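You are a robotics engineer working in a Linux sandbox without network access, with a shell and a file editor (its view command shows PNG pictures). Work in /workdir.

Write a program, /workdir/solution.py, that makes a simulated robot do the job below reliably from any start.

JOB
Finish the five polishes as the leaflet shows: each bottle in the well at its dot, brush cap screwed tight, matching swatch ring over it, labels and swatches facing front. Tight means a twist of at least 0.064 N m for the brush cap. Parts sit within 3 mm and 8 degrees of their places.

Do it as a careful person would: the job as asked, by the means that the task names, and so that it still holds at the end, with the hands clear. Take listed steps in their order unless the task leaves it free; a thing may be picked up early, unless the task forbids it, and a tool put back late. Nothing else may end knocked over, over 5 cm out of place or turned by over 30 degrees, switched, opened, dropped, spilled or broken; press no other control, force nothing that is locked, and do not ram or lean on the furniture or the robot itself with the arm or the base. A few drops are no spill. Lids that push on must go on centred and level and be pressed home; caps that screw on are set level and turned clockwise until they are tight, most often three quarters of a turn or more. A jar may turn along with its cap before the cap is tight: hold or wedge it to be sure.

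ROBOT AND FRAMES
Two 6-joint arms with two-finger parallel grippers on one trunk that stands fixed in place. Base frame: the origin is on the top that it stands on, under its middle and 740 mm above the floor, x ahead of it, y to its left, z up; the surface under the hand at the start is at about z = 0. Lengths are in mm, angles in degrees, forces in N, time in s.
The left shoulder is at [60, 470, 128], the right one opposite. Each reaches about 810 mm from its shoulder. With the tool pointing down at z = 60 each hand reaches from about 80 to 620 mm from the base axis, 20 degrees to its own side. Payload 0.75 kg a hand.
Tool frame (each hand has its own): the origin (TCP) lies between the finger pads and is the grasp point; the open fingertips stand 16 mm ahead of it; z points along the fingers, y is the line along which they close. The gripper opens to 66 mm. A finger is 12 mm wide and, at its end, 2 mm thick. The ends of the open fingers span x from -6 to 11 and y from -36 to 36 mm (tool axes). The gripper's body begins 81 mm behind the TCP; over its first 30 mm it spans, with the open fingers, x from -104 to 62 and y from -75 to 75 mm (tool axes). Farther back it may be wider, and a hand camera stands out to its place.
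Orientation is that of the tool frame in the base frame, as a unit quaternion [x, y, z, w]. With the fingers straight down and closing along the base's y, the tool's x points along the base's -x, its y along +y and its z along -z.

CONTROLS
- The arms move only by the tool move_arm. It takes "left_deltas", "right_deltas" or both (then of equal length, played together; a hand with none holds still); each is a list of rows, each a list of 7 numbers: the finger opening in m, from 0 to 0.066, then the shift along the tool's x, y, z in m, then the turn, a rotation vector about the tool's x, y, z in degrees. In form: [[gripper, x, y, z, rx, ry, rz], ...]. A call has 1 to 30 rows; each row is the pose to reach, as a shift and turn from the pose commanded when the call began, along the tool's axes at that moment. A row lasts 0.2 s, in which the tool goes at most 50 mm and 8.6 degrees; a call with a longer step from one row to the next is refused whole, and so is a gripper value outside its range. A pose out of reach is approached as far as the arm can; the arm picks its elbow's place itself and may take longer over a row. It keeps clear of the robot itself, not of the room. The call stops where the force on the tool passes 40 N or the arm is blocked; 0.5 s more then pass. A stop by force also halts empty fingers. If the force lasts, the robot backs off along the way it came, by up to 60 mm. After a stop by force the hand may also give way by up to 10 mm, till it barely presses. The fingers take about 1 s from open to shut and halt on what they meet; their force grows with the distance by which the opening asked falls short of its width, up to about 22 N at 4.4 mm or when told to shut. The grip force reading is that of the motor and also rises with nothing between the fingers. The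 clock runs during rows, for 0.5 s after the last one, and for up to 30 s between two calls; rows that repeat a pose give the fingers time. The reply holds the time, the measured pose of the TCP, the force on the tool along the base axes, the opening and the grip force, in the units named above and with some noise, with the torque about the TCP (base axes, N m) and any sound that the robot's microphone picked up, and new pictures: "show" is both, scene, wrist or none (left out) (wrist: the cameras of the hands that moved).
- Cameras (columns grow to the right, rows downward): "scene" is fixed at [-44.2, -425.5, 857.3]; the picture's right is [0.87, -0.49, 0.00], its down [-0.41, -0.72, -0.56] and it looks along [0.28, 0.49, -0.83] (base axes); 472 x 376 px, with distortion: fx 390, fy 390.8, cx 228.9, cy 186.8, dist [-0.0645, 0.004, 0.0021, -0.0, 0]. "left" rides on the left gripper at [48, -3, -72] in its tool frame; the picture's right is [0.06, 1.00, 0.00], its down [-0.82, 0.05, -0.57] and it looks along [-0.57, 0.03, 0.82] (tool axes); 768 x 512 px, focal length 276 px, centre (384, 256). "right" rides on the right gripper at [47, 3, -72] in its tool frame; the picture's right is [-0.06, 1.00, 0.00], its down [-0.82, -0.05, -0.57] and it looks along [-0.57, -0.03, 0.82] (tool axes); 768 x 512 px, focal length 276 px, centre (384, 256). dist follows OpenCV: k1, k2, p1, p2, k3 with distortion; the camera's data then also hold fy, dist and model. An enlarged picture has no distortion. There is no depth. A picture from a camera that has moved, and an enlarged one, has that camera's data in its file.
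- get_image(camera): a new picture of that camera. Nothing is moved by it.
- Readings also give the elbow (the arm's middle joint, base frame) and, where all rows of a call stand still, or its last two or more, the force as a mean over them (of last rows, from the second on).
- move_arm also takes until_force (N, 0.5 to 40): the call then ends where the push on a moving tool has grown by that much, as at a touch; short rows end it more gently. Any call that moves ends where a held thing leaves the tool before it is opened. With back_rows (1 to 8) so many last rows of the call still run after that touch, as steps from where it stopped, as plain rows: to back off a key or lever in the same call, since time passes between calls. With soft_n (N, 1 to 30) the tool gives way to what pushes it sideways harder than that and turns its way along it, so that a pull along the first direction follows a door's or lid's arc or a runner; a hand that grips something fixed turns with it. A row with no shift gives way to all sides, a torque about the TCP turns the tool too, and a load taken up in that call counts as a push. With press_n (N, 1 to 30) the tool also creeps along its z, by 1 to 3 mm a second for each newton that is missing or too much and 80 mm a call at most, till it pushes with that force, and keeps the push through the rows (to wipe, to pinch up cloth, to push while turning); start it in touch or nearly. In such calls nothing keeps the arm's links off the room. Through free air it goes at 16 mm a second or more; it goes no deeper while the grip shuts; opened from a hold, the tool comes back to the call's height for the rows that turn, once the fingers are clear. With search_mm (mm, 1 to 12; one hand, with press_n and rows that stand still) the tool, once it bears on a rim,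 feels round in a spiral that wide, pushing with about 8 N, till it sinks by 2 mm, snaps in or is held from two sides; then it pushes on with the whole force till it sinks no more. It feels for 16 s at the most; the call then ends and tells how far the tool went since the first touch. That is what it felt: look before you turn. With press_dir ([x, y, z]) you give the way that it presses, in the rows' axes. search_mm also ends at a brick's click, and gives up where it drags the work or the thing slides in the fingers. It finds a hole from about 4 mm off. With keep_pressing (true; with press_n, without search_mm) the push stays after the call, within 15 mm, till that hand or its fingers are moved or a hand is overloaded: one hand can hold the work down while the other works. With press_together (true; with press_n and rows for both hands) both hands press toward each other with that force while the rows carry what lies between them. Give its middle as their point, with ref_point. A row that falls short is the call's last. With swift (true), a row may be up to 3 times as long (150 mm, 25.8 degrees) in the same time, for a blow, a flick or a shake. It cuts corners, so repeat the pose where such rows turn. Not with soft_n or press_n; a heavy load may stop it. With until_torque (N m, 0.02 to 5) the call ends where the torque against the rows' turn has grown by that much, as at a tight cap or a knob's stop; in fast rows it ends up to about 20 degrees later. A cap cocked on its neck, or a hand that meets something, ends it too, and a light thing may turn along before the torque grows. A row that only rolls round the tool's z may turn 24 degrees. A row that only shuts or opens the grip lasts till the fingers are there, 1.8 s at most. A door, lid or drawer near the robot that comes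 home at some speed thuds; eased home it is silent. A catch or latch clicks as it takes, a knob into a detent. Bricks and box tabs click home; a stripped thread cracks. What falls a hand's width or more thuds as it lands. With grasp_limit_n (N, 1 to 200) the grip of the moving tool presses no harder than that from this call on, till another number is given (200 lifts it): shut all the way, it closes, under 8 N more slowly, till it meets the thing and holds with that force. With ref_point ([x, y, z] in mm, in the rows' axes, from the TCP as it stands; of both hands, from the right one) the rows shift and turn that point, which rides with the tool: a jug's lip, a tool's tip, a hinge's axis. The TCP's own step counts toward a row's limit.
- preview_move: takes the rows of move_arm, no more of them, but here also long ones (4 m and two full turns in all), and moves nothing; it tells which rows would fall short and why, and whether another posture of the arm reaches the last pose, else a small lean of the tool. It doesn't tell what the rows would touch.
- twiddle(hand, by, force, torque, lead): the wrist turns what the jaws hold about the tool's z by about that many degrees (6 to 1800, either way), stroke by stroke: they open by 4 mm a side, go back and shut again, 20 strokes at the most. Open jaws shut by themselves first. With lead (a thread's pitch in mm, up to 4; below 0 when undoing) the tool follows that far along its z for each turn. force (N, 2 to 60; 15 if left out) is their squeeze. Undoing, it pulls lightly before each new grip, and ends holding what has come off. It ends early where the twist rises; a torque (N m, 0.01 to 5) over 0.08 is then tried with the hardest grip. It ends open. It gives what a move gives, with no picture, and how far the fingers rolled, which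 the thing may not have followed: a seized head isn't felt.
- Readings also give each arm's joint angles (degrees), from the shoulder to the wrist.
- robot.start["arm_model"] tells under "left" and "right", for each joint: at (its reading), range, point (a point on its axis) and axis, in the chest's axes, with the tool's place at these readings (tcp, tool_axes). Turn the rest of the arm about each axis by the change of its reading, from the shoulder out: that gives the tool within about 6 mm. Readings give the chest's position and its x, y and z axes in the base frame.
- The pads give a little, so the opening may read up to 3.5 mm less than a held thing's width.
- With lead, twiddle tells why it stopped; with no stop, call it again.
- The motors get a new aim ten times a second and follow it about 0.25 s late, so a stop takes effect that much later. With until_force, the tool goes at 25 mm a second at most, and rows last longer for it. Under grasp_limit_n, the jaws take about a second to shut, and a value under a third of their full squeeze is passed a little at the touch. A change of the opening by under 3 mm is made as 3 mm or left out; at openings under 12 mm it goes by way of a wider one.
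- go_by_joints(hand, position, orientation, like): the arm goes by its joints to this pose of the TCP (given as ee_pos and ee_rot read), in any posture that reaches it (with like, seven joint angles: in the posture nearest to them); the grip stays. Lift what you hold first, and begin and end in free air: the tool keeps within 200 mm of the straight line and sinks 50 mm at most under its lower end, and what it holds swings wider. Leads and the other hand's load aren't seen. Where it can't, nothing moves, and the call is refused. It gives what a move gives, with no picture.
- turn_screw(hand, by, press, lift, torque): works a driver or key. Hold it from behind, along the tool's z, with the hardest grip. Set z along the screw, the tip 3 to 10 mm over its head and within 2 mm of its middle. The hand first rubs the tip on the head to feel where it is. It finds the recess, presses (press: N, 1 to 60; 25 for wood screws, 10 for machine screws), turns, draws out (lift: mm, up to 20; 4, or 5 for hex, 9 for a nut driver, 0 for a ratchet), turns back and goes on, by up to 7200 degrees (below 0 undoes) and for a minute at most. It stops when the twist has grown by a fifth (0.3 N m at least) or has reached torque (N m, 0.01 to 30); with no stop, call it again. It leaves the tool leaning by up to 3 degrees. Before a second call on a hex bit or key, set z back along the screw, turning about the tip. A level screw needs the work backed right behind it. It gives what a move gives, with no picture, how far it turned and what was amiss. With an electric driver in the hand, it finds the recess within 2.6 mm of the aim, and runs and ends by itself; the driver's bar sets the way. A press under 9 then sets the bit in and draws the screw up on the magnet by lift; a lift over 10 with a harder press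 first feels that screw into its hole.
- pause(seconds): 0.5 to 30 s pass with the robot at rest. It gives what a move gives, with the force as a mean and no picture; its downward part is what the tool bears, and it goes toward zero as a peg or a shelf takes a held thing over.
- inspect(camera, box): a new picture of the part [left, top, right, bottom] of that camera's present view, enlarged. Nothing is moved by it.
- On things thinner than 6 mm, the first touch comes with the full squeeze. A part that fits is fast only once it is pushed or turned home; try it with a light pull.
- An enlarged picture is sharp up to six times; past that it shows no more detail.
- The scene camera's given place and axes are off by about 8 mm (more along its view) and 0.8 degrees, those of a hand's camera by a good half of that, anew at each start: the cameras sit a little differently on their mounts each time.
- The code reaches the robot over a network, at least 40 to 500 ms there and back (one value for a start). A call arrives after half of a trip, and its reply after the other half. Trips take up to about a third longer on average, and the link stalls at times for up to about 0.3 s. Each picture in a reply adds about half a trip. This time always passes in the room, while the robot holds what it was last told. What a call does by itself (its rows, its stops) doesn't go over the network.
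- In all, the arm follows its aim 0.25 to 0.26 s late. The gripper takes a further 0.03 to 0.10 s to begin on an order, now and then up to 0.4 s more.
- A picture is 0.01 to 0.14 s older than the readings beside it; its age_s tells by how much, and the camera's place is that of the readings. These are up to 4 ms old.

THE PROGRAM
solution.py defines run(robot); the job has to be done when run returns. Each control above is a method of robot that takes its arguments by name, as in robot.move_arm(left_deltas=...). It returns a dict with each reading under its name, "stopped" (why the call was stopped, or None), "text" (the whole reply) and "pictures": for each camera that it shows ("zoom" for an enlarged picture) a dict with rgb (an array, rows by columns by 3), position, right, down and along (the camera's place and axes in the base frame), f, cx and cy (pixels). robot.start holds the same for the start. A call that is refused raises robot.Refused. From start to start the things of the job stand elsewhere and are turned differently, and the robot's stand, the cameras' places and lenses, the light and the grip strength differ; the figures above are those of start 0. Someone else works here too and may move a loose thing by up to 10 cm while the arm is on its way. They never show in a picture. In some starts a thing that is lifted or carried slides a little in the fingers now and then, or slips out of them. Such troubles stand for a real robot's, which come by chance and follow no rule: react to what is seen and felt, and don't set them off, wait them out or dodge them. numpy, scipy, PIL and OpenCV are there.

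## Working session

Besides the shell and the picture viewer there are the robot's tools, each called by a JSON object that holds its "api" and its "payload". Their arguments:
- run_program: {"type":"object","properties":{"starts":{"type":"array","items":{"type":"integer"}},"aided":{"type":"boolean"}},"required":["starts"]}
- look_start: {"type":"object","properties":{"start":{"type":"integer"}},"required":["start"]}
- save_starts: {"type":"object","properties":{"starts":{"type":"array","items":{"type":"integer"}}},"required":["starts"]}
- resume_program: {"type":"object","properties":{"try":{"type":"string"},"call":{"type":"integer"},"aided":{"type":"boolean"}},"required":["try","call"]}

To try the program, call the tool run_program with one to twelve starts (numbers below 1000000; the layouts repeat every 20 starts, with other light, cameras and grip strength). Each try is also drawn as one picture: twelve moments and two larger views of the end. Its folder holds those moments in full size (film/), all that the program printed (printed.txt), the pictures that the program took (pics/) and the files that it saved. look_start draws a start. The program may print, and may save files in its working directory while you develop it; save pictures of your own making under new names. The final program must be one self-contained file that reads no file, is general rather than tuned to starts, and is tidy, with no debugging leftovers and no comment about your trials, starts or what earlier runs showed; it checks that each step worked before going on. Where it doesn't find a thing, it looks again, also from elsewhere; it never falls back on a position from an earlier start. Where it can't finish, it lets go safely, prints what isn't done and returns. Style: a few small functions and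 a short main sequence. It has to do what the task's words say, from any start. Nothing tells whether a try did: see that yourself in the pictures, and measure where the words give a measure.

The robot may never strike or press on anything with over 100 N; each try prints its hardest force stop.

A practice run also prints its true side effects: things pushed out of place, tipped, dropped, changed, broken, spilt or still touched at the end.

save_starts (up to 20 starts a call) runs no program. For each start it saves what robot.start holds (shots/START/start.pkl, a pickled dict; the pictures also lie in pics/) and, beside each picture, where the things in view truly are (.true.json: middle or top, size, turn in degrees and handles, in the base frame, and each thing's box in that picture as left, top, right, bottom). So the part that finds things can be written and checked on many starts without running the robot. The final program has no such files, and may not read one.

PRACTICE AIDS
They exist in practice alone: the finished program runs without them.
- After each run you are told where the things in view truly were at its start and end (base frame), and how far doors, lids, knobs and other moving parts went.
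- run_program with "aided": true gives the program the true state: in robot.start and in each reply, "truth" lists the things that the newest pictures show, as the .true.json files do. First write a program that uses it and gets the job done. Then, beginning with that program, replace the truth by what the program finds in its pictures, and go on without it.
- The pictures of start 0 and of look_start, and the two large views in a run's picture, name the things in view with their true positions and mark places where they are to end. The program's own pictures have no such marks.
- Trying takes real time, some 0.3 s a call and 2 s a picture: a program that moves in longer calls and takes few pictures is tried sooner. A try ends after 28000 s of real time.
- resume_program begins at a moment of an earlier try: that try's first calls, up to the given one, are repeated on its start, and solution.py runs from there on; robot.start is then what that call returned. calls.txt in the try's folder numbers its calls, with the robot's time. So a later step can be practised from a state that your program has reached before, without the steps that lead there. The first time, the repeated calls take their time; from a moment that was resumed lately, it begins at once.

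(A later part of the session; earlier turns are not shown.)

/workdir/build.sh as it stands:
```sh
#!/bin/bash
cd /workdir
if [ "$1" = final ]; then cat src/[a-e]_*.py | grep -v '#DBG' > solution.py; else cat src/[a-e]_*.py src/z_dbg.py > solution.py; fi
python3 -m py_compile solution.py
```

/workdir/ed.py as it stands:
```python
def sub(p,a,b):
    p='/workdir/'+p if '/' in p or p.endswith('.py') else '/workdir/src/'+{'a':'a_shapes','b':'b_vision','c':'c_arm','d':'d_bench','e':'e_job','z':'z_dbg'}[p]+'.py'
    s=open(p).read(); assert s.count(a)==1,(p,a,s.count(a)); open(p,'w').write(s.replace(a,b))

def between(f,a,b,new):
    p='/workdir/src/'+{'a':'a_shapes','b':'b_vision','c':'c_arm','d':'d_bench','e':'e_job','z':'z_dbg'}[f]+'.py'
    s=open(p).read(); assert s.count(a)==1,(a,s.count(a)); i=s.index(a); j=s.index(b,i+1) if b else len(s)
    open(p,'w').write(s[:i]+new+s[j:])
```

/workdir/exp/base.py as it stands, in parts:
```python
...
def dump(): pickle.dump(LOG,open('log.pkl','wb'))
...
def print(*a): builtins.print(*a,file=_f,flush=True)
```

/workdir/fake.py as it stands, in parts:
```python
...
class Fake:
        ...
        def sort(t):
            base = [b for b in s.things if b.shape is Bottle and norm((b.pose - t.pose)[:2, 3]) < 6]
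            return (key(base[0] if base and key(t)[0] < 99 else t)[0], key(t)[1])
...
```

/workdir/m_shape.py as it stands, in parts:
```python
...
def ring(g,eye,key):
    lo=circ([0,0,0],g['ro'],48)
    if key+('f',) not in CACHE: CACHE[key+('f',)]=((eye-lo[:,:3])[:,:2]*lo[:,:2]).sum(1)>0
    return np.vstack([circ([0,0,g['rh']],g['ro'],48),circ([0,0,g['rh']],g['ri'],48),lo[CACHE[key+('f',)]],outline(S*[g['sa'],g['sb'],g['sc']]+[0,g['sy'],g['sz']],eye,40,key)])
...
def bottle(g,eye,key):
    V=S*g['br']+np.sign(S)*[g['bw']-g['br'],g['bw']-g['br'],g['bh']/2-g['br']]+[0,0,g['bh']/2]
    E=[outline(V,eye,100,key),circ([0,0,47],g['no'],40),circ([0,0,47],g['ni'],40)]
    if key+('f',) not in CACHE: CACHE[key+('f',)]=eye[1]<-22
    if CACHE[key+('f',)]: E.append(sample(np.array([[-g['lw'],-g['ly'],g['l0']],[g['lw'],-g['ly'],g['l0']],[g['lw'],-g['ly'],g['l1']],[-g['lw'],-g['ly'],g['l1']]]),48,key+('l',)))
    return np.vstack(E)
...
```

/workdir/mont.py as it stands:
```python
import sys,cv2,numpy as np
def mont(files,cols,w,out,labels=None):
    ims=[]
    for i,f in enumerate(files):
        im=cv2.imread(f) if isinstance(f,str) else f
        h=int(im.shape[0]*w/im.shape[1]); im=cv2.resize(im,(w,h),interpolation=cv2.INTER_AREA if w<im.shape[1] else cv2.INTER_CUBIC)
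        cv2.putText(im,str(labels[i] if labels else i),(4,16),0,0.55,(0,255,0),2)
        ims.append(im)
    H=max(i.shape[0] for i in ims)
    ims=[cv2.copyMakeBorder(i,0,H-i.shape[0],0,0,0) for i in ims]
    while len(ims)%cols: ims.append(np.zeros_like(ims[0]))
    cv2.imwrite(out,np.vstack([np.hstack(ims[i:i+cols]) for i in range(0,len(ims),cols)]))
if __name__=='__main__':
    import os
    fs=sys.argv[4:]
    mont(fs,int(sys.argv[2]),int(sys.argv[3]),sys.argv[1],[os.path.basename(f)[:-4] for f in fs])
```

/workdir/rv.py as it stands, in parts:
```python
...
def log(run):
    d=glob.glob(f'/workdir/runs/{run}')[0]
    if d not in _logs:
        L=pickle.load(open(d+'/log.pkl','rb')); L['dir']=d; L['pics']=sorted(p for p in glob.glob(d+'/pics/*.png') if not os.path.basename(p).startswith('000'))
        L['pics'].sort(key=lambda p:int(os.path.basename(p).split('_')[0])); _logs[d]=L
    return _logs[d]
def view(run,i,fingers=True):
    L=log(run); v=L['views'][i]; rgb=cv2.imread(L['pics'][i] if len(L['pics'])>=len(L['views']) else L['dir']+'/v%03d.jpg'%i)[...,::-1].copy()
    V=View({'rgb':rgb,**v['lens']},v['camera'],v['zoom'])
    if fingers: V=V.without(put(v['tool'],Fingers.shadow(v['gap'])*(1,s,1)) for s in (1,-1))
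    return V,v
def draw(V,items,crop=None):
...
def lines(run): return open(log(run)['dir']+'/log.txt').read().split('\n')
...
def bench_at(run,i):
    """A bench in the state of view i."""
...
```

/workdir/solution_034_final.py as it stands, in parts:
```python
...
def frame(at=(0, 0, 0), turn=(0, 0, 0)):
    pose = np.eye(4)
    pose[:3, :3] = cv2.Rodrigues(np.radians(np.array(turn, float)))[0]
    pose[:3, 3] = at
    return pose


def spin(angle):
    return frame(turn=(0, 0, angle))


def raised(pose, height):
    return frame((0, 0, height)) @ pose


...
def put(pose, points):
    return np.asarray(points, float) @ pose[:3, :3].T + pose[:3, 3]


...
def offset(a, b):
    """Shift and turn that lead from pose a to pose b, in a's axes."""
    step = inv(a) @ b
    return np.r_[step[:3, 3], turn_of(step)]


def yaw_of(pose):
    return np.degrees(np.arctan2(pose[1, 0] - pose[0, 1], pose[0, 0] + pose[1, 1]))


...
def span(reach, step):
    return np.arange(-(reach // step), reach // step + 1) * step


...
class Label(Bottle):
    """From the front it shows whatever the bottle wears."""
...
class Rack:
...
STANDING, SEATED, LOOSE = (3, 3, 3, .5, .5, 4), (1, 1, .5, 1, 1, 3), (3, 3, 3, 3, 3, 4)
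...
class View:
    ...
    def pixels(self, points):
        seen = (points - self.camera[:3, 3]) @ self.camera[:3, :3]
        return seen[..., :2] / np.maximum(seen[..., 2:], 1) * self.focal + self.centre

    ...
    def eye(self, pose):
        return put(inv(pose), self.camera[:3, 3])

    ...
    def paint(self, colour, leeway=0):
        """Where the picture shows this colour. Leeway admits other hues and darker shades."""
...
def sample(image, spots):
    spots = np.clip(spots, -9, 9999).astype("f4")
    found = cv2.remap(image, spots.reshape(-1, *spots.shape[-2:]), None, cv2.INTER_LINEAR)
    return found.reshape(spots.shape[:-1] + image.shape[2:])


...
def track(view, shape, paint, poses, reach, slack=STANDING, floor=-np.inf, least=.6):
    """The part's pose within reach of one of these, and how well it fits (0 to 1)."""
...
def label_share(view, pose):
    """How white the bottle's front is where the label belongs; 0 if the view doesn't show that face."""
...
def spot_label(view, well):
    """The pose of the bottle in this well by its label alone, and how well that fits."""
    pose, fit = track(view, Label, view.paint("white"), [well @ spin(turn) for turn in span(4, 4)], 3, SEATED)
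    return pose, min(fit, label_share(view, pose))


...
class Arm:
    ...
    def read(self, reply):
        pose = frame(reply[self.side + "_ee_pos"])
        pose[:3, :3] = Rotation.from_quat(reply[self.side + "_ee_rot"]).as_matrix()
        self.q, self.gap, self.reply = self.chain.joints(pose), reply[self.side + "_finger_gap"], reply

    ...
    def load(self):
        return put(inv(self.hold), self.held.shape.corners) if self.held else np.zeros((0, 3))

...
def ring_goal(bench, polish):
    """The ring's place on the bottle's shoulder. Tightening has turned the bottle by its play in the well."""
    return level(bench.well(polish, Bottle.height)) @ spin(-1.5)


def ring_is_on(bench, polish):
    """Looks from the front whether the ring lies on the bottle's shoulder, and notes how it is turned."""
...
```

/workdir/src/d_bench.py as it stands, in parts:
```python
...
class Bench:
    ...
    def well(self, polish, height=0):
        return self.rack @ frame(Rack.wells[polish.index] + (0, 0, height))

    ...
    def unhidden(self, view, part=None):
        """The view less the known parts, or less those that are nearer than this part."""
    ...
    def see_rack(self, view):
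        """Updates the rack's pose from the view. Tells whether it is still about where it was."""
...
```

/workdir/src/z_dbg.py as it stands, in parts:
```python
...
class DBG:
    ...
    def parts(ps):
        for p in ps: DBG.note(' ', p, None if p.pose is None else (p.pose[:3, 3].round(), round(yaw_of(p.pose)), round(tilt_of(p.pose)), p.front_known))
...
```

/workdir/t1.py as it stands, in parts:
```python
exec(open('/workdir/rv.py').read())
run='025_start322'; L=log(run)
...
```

```bash
cd /workdir && cat > /tmp/s12.py <<'E'
exec(open('/workdir/rv.py').read())
ims=[]
for run,i,k in (('035_start456',106,2),('035_start456',114,2),('035_start456',126,2),('035_start456',154,2),('035_start456',102,1),('035_start454',121,1),('035_start454',123,1),('035_start454',129,1)):
    V,v=view(run,i); b,arm=bench_at(run,i); b.see_rack(V); w=b.well(b.polishes[k])
    pose,fit=track(V, Label, V.paint("white"), [w @ spin(turn) for turn in span(4, 4)], 3, SEATED)
    print(run,i,'%.2f share %.2f'%(fit,label_share(V,pose)),offset(w,pose),'eye',V.eye(w).round(),'hsv',np.median(sample(V.hsv,V.pixels(put(pose,Label.painted))),0))
    ims.append(cv2.resize(draw(V,[(Label,pose)],(put(w,(0,-8,26)),32)),(380,380)))
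cv2.imwrite('/tmp/a.png',np.vstack([np.hstack(ims[i:i+4]) for i in range(0,len(ims),4)]))
E
python3 /tmp/s12.py
```

```text
035_start456 106 0.91 share 0.55 [ 0.11  0.04  0.32  0.59 -0.07 -3.43] eye [ -8. -70. 190.] hsv [45.01  0.2   0.54]
035_start456 114 0.81 share 0.49 [ 0.13 -0.    0.31  0.38 -0.04 -3.42] eye [ -7. -71. 191.] hsv [44.43  0.21  0.46]
035_start456 126 0.84 share 0.50 [ 0.05  0.18  0.33  0.46 -0.04 -3.74] eye [ -8. -72. 189.] hsv [45.54  0.21  0.48]
035_start456 154 0.84 share 0.50 [-0.    0.11  0.33  0.34 -0.04 -3.39] eye [ -6. -72. 189.] hsv [45.6   0.2   0.45]
035_start456 102 1.00 share 0.97 [ 0.06  0.06  0.32  0.57  0.15 -2.38] eye [ -6. -70. 189.] hsv [40.96  0.27  0.53]
035_start454 121 0.83 share 0.92 [-2.4  -0.2  -0.11  0.23  0.17  7.02] eye [  0. -73. 193.] hsv [35.53  0.11  0.86]
035_start454 123 0.79 share 0.91 [ 0.63 -0.21 -0.23  0.41 -0.01 -5.54] eye [ -1. -73. 193.] hsv [36.17  0.11  0.81]
035_start454 129 1.00 share 0.99 [-0.08  0.07  0.33 -0.15  0.13 -3.3 ] eye [ -0. -74. 193.] hsv [35.39  0.11  0.78]
```

View /tmp/a.png

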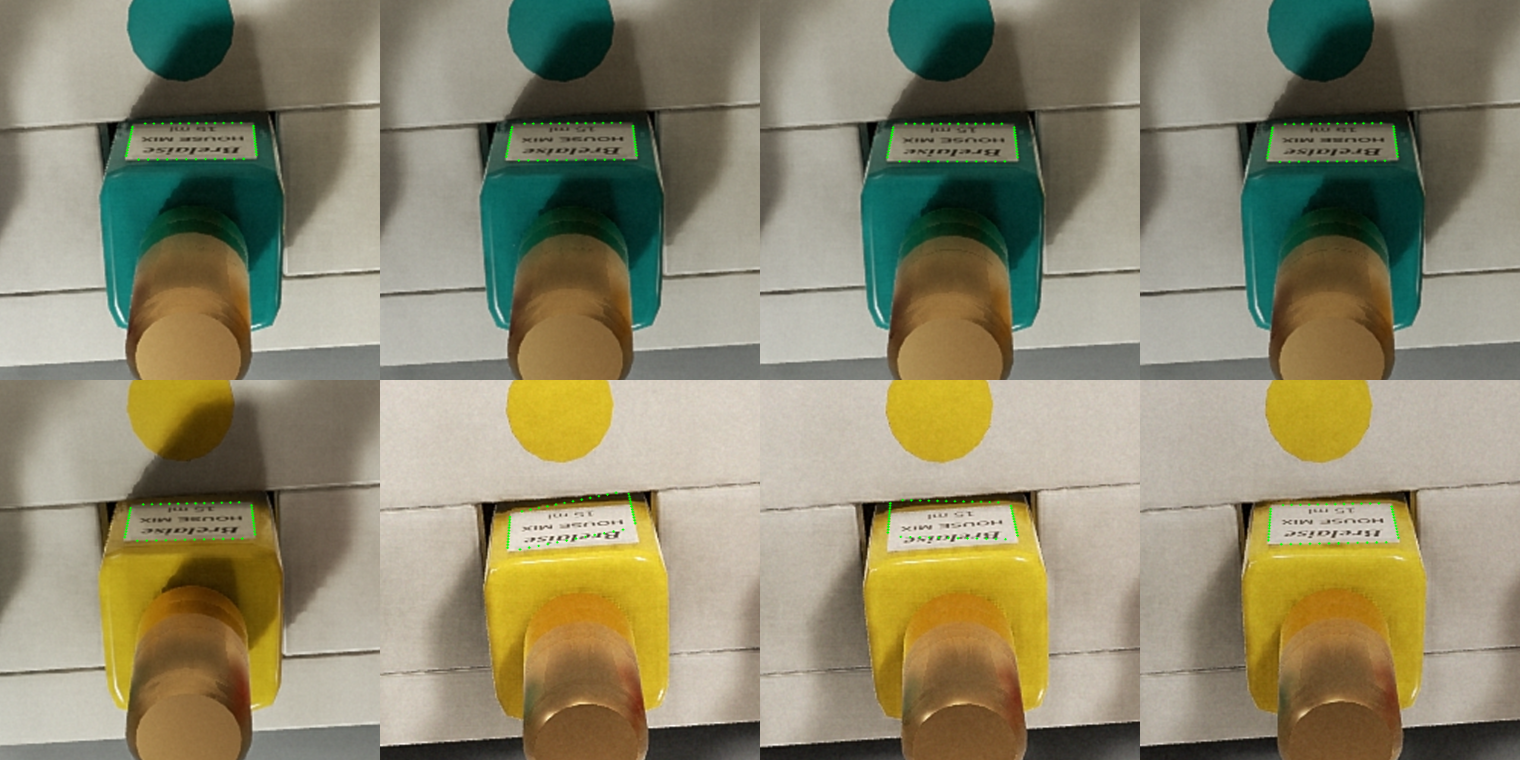

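```bash
cd /workdir && cat > /tmp/s13.py <<'E'
exec(open('/workdir/rv.py').read())
rows=[]
part=int(sys.argv[1])
for d in sorted(glob.glob('/workdir/runs/03[35]_start*')+glob.glob('/workdir/runs/028_start*'))[part::2]:
    run=d.split('/')[-1]; L=log(run); vs=L['views']; ls=lines(run); done=set()
    def faces(i,k,pose,kind):
        if (i,k) in done: return
        done.add((i,k)); V,v=view(run,i); b,arm=bench_at(run,min(i+1,len(vs)-1)); b.parts[k].pose=pose; V=b.unhidden(V,b.parts[k]) if kind!='cap' else V
        for t in (0,90,180,270):
            p=pose@spin(t); eye=V.eye(p)-Label.middle; sp=V.pixels(put(p,Label.painted))
            if -eye[1]>=.2*norm(eye) and sample(V.clear,sp).mean()>=.8:
                u=np.clip(sp.round().astype(int),0,np.array(V.hsv.shape[1::-1])-1); rows.append((run,i,k,t==0,kind,V.hsv[u[:,1],u[:,0]]))
    for k,c in enumerate(Rack.colours):
        sees=[(n,int(l.split()[2][1:])) for n,l in enumerate(ls) if ' see %s bottle'%c in l and float(l.split()[6])>.6]
        plan=[n for n,l in enumerate(ls) if 'PLAN %s bottle 1 '%c in l]
        if not plan: continue
        g=int(ls[plan[0]].split()[2][1:])+1; front=vs[g]['parts'][k]
        for n,i in sees:
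            p=vs[i+1]['parts'][k]
            if p is None: continue
            if i<=g and norm((p-front)[:2,3])<8: faces(i,k,p@spin(90*round(yaw_of(inv(p)@front)/90)),'board')
            elif 'BOTTLE' in ls[n+1] and 'TROUBLE' not in ls[n+2]+ls[n+3]: faces(i,k,p,'rack')
    step=None
    for l in ls:
        if '===== ' in l and len(l.split())>5: step=l.split()[4:6]
        if ' BOTTLE 0.' in l or ' BOTTLE 1.' in l:
            i=int(l.split()[2][1:]); k=Rack.colours.index(step[1]); V,v=view(run,i); b,arm=bench_at(run,i); b.see_rack(V)
            faces(i,k,spot_label(V,b.well(b.polishes[k]))[0],'cap')
pickle.dump(rows,open('/tmp/faces%d.pkl'%part,'wb')); print(len(rows))
E
(timeout 560 python3 /tmp/s13.py 0 & timeout 560 python3 /tmp/s13.py 1; wait)
cat > /tmp/s14.py <<'E'
import pickle,numpy as np
np.set_printoptions(precision=2,suppress=True,linewidth=170)
R=sum((pickle.load(open('/tmp/faces%d.pkl'%p,'rb')) for p in (0,1)),[])
defs={'now':lambda h,s,v:(s<np.where(abs(h-30)<13,.42,.2))&(v>.3),
 'a':lambda h,s,v:(s<np.interp(h,(5,17,42,48,90,150),(.2,.42,.42,.3,.3,.2)))&(v>.3),
 'b':lambda h,s,v:(s<np.interp(h,(5,17,42,48,90,150),(.2,.42,.42,.3,.3,.2)))&(v>.2),
 'c':lambda h,s,v:(s<np.interp(h,(5,17,42,46,180,270),(.2,.42,.42,.28,.28,.2)))&(v>.2),
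 'd':lambda h,s,v:(s<np.interp(h,(5,17,42,46,180,270),(.2,.42,.42,.28,.28,.2)))&(v>.14)}
for n,f in defs.items():
    S=[(round(float(f(*r[5].T).mean()),2),r[0][-3:],r[1],r[2],r[4][0]) for r in R]
    print(n,'label',sum(r[3] for r in R),*['%s/%s/%s/%s%s'%s for s in sorted(s for s,r in zip(S,R) if r[3])[:9]]); print('  blank',*['%s/%s/%s/%s%s'%s for s in sorted(s for s,r in zip(S,R) if not r[3])[::-1][:7]])
E
python3 /tmp/s14.py
```

```text
485
520
now label 408 0.03/438/12/2b 0.03/438/13/2b 0.4/456/116/2c 0.5/456/106/2c 0.5/456/114/2c 0.5/456/126/2c 0.53/456/154/2c 0.63/456/108/2c 0.63/456/195/2c
  blank 0.07/456/12/3b 0.03/487/12/1b 0.03/438/21/2b 0.0/487/53/3r 0.0/487/38/2r 0.0/487/36/2b 0.0/487/34/2b
a label 408 0.07/438/13/2b 0.1/438/12/2b 0.77/438/21/2b 0.77/444/98/1c 0.83/381/16/3b 0.83/459/11/1b 0.87/460/11/0b 0.87/460/17/1r 0.87/463/38/1b
  blank 0.07/456/12/3b 0.03/487/12/1b 0.03/438/21/2b 0.0/487/53/3r 0.0/487/38/2r 0.0/487/36/2b 0.0/487/34/2b
b label 408 0.77/438/12/2b 0.77/444/98/1c 0.83/459/11/1b 0.87/460/11/0b 0.9/438/13/2b 0.9/450/16/4b 0.9/454/123/1c 0.9/462/14/0b 0.93/428/12/1b
  blank 0.1/487/18/3b 0.1/456/148/2r 0.1/456/12/3b 0.03/487/12/1b 0.03/438/21/2b 0.03/436/13/3b 0.03/433/38/2r
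c label 408 0.77/438/12/2b 0.77/444/98/1c 0.83/459/11/1b 0.87/460/11/0b 0.9/438/13/2b 0.9/450/16/4b 0.9/454/123/1c 0.9/462/14/0b 0.93/428/12/1b
  blank 0.27/456/148/2r 0.23/438/21/2b 0.17/456/189/2r 0.17/433/38/2r 0.1/487/18/3b 0.1/456/12/3b 0.03/487/12/1b
d label 408 0.77/444/98/1c 0.83/459/11/1b 0.87/438/12/2b 0.87/460/11/0b 0.9/450/16/4b 0.9/454/123/1c 0.9/462/14/0b 0.93/428/12/1b 0.93/438/13/2b
  blank 0.27/456/189/2r 0.27/456/148/2r 0.23/438/21/2b 0.17/433/38/2r 0.1/487/18/3b 0.1/456/12/3b 0.03/487/12/1b
```

```bash
cd /workdir && python3 - <<'E'
from ed import sub, between
sub('b', """            return ((saturation < np.where(abs(hue - 30) < 13, .42, .2)) & (value > .3)).astype("f4")
""", """            return ((saturation < np.interp(hue, *WHITE)) & (value > .2)).astype("f4")
""")
sub('b', """# Slack of a fit:""", """# Hues, and the most saturation that white takes on at each in warm light.
WHITE = (5, 17, 42, 48, 90, 150), (.2, .42, .42, .3, .3, .2)
# Slack of a fit:""")
sub('b', "(1, 1, .5, 1, 1, 3), (3, 3, 3, 3, 3, 4)", "(1, 1, .5, .5, .5, .2), (3, 3, 3, 3, 3, 4)")
sub('b', "[well @ spin(turn) for turn in span(4, 4)], 3, SEATED)", "[well @ spin(turn) for turn in span(3, 1)], 3, SEATED)")
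sub('e', """    for _ in range(3):
        angle = offset(ring_goal(bench, polish), ring.pose)[5]
        if abs(angle) < 4.5:
""", """    for limit in (3.2, 3.6, 4.2, 4.8):
        angle = offset(ring_goal(bench, polish), ring.pose)[5]
        if abs(angle) < limit:
""")
E
cat > /tmp/s15.py <<'E'
exec(open('/workdir/rv.py').read())
out=[]; part=int(sys.argv[1])
for d in sorted(glob.glob('/workdir/runs/03[35]_start*'))[part::2]:
    run=d.split('/')[-1]
    for l in lines(run):
        if '===== ' in l and len(l.split())>5: step=l.split()[4:6]
        if ' BOTTLE 0.' in l or ' BOTTLE 1.' in l:
            i=int(l.split()[2][1:]); k=Rack.colours.index(step[1]); V,v=view(run,i); b,arm=bench_at(run,i); b.see_rack(V); w=b.well(b.polishes[k])
            pose,fit=spot_label(V,w); o=offset(w,pose)
            wrong=[]
            for fake in (raised(w,-11.7),w@spin(90),w@frame((0,0,-5),(15,0,0)),w@frame((0,0,-5),(-15,0,0)),w@frame((0,0,-5),(0,15,0))):
                p2,f2=spot_label(V,fake); wrong.append(f2*(abs(offset(fake,p2))<(3.5,3.5,3.5,4,4,7)).all())
            out.append((fit,(abs(o)/(3.5,3.5,3.5,4,4,7)).max(),*wrong))
out=np.array(out); print(len(out),'least fits',np.sort(out[:,0])[:6],'worst offsets',np.sort(out[:,1])[-5:],'false passes',(out[:,2:]>.55).sum(0),out[:,2:].max(0))
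E
(timeout 560 python3 /tmp/s15.py 0 & timeout 560 python3 /tmp/s15.py 1; wait)
```

```text
65 least fits [0.79 0.83 0.85 0.93 0.96 0.96] worst offsets [0.43 0.43 0.43 0.43 0.43] false passes [58  0  0  0 30] [0.83 0.   0.   0.37 0.86]
67 least fits [0.94 0.96 0.97 0.97 0.98 0.98] worst offsets [0.43 0.43 0.44 0.44 0.44] false passes [59  0  0  0 31] [0.79 0.   0.   0.35 0.85]
```

```bash
cd /workdir && python3 - <<'E'
from ed import sub, between
sub('b', """span(3, 1)], 3, SEATED)
    return pose, min(fit, label_share(view, pose))
""", """span(3, 1)], 2, SEATED)
    return pose, min(fit, label_share(view, pose)) * (norm(offset(well, pose)[:2]) < 2.2)
""")
E
sed -i 's|(abs(o)/(3.5,3.5,3.5,4,4,7)).max()|norm(o[:2])|' /tmp/s15.py
(timeout 560 python3 /tmp/s15.py 0 & timeout 560 python3 /tmp/s15.py 1; wait)
```

```text
65 least fits [0.79 0.83 0.85 0.93 0.96 0.96] worst offsets [0.6  0.65 0.78 0.87 1.71] false passes [26  0  0  0 16] [0.83 0.   0.   0.26 0.79]
67 least fits [0.94 0.96 0.97 0.97 0.98 0.98] worst offsets [0.32 0.33 0.33 0.33 0.45] false passes [26  0  0  0 21] [0.75 0.   0.   0.35 0.83]
```

```bash
cd /workdir && python3 - <<'E'
from ed import sub, between
sub('b', "(norm(offset(well, pose)[:2]) < 2.2)", "(norm(offset(well, pose)[:2]) < 1.3)")
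sub('b', "span(3, 1)], 2, SEATED)", "span(3, 1)], 5, SEATED)")
sub('b', '"""The pose of the bottle in this well by its label alone, and how well that fits."""', '"""The pose of the bottle in this well by its label alone, and how well that fits; 0 if it isn\'t down in it."""')
sub('e', "    if fit > .55:\n        bottle.pose, bottle.front_known", "    if fit > .7:\n        bottle.pose, bottle.front_known")
E
sed -i 's|>.55).sum|>.7).sum|' /tmp/s15.py
(timeout 560 python3 /tmp/s15.py 0 & timeout 560 python3 /tmp/s15.py 1; wait)
```

```text
65 least fits [0.   0.83 0.85 0.93 0.96 0.96] worst offsets [0.6  0.65 0.78 0.87 1.71] false passes [0 0 0 0 0] [0. 0. 0. 0. 0.]
67 least fits [0.94 0.96 0.97 0.97 0.98 0.98] worst offsets [0.32 0.33 0.33 0.33 0.45] false passes [0 0 0 0 0] [0. 0. 0. 0. 0.]
```

```bash
cd /workdir && cat > /tmp/s16.py <<'E'
exec(open('/workdir/rv.py').read())
part=int(sys.argv[1]); pos=[]; neg=[]
class N:
    def __getattr__(s,n): return (lambda *a: got.append(a[1]*min(1,2*a[2])) if a[0]=='RING' else None) if n=='note' else (lambda *a:None)
DBG=N()
for d in sorted(glob.glob('/workdir/runs/03[35]_start*'))[part::2]:
    run=d.split('/')[-1]
    for l in lines(run):
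        if '===== ' in l and len(l.split())>5: step=l.split()[4:6]
        if ' BOTTLE 0.' in l or ' BOTTLE 1.' in l or ' RING ' in l:
            i=int(l.split()[2][1:]); k=Rack.colours.index(step[1]); V,v=view(run,i); b,arm=bench_at(run,i); b.look_at_front=lambda p:V
            got=[]; ring_is_on(b,b.polishes[k]); (pos if ' RING ' in l else neg).append((round(float(got[0]),2),run[-3:],i))
print(len(pos),sorted(pos)[:5],len(neg),sorted(neg)[-4:])
E
(timeout 400 python3 /tmp/s16.py 0 & timeout 400 python3 /tmp/s16.py 1; wait); ./build.sh && timeout 300 python3 fake.py 0 2>&1 | tail -3; ./build.sh final && python3 lint.py
```

```text
67 [(0.64, '487', 144), (0.67, '462', 125), (0.67, '487', 136), (0.68, '450', 94), (0.68, '450', 102)] 67 [(0.07, '456', 108), (0.11, '447', 119), (0.11, '447', 123), (0.13, '456', 195)]
69 [(0.65, '436', 146), (0.66, '463', 119), (0.68, '438', 145), (0.69, '430', 111), (0.69, '436', 156)] 65 [(0.03, '436', 105), (0.07, '432', 111), (0.07, '484', 95), (0.1, '461', 95)]
RuntimeError: enough troubles

0 sim 2335 wall 125 calls 1430
long refine 24
long peck 27
never used run
never used __str__
False 1795
```

```bash
cd /workdir && wc -l solution.py && python3 lint.py; grep -n "DBG\|open(" solution.py | head; python3 -c "import solution; print('ok')"; ls
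```

```text
1794 solution.py
long refine 24
long peck 27
never used run
never used __str__
False 1795
ok
__pycache__
a5.py
a6.py
a7.py
an23.py
an_stop.py
an_z.py
build.sh
drift.py
e1.py
e2.py
e3.py
ed.py
exp
f0.txt
f5.txt
fake
fake.py
lags.pkl
lint.py
log.txt
m.jpg
m_arm.py
m_f0.py
m_f1.py
m_f2.py
m_rack.py
m_shape.py
m_shape2.py
m_shape3.py
mont.py
ofit.py
p1.py
p2.py
p3.py
p4.py
p5.py
p6.py
p7.py
pics
plot.py
runs
rv.py
shots
solution.py
solution_034_final.py
src
src_bak_019
src_bak_024
src_bak_025
src_bak_026
src_bak_027
src_bak_028
src_bak_029
src_bak_033
src_bak_034
src_old
start0
t1.py
t2.py
t3.py
t4.py
t5.py
t6.py
t7.py
t8.py
t9.py
t_bot.py
t_fall.py
t_hold.py
t_hue.py
t_ly.py
t_ly2.py
t_neck.py
t_off.py
t_rim.py
t_sw.py
t_yaw.py
tab.py
tr.sh
truth.py
view
```

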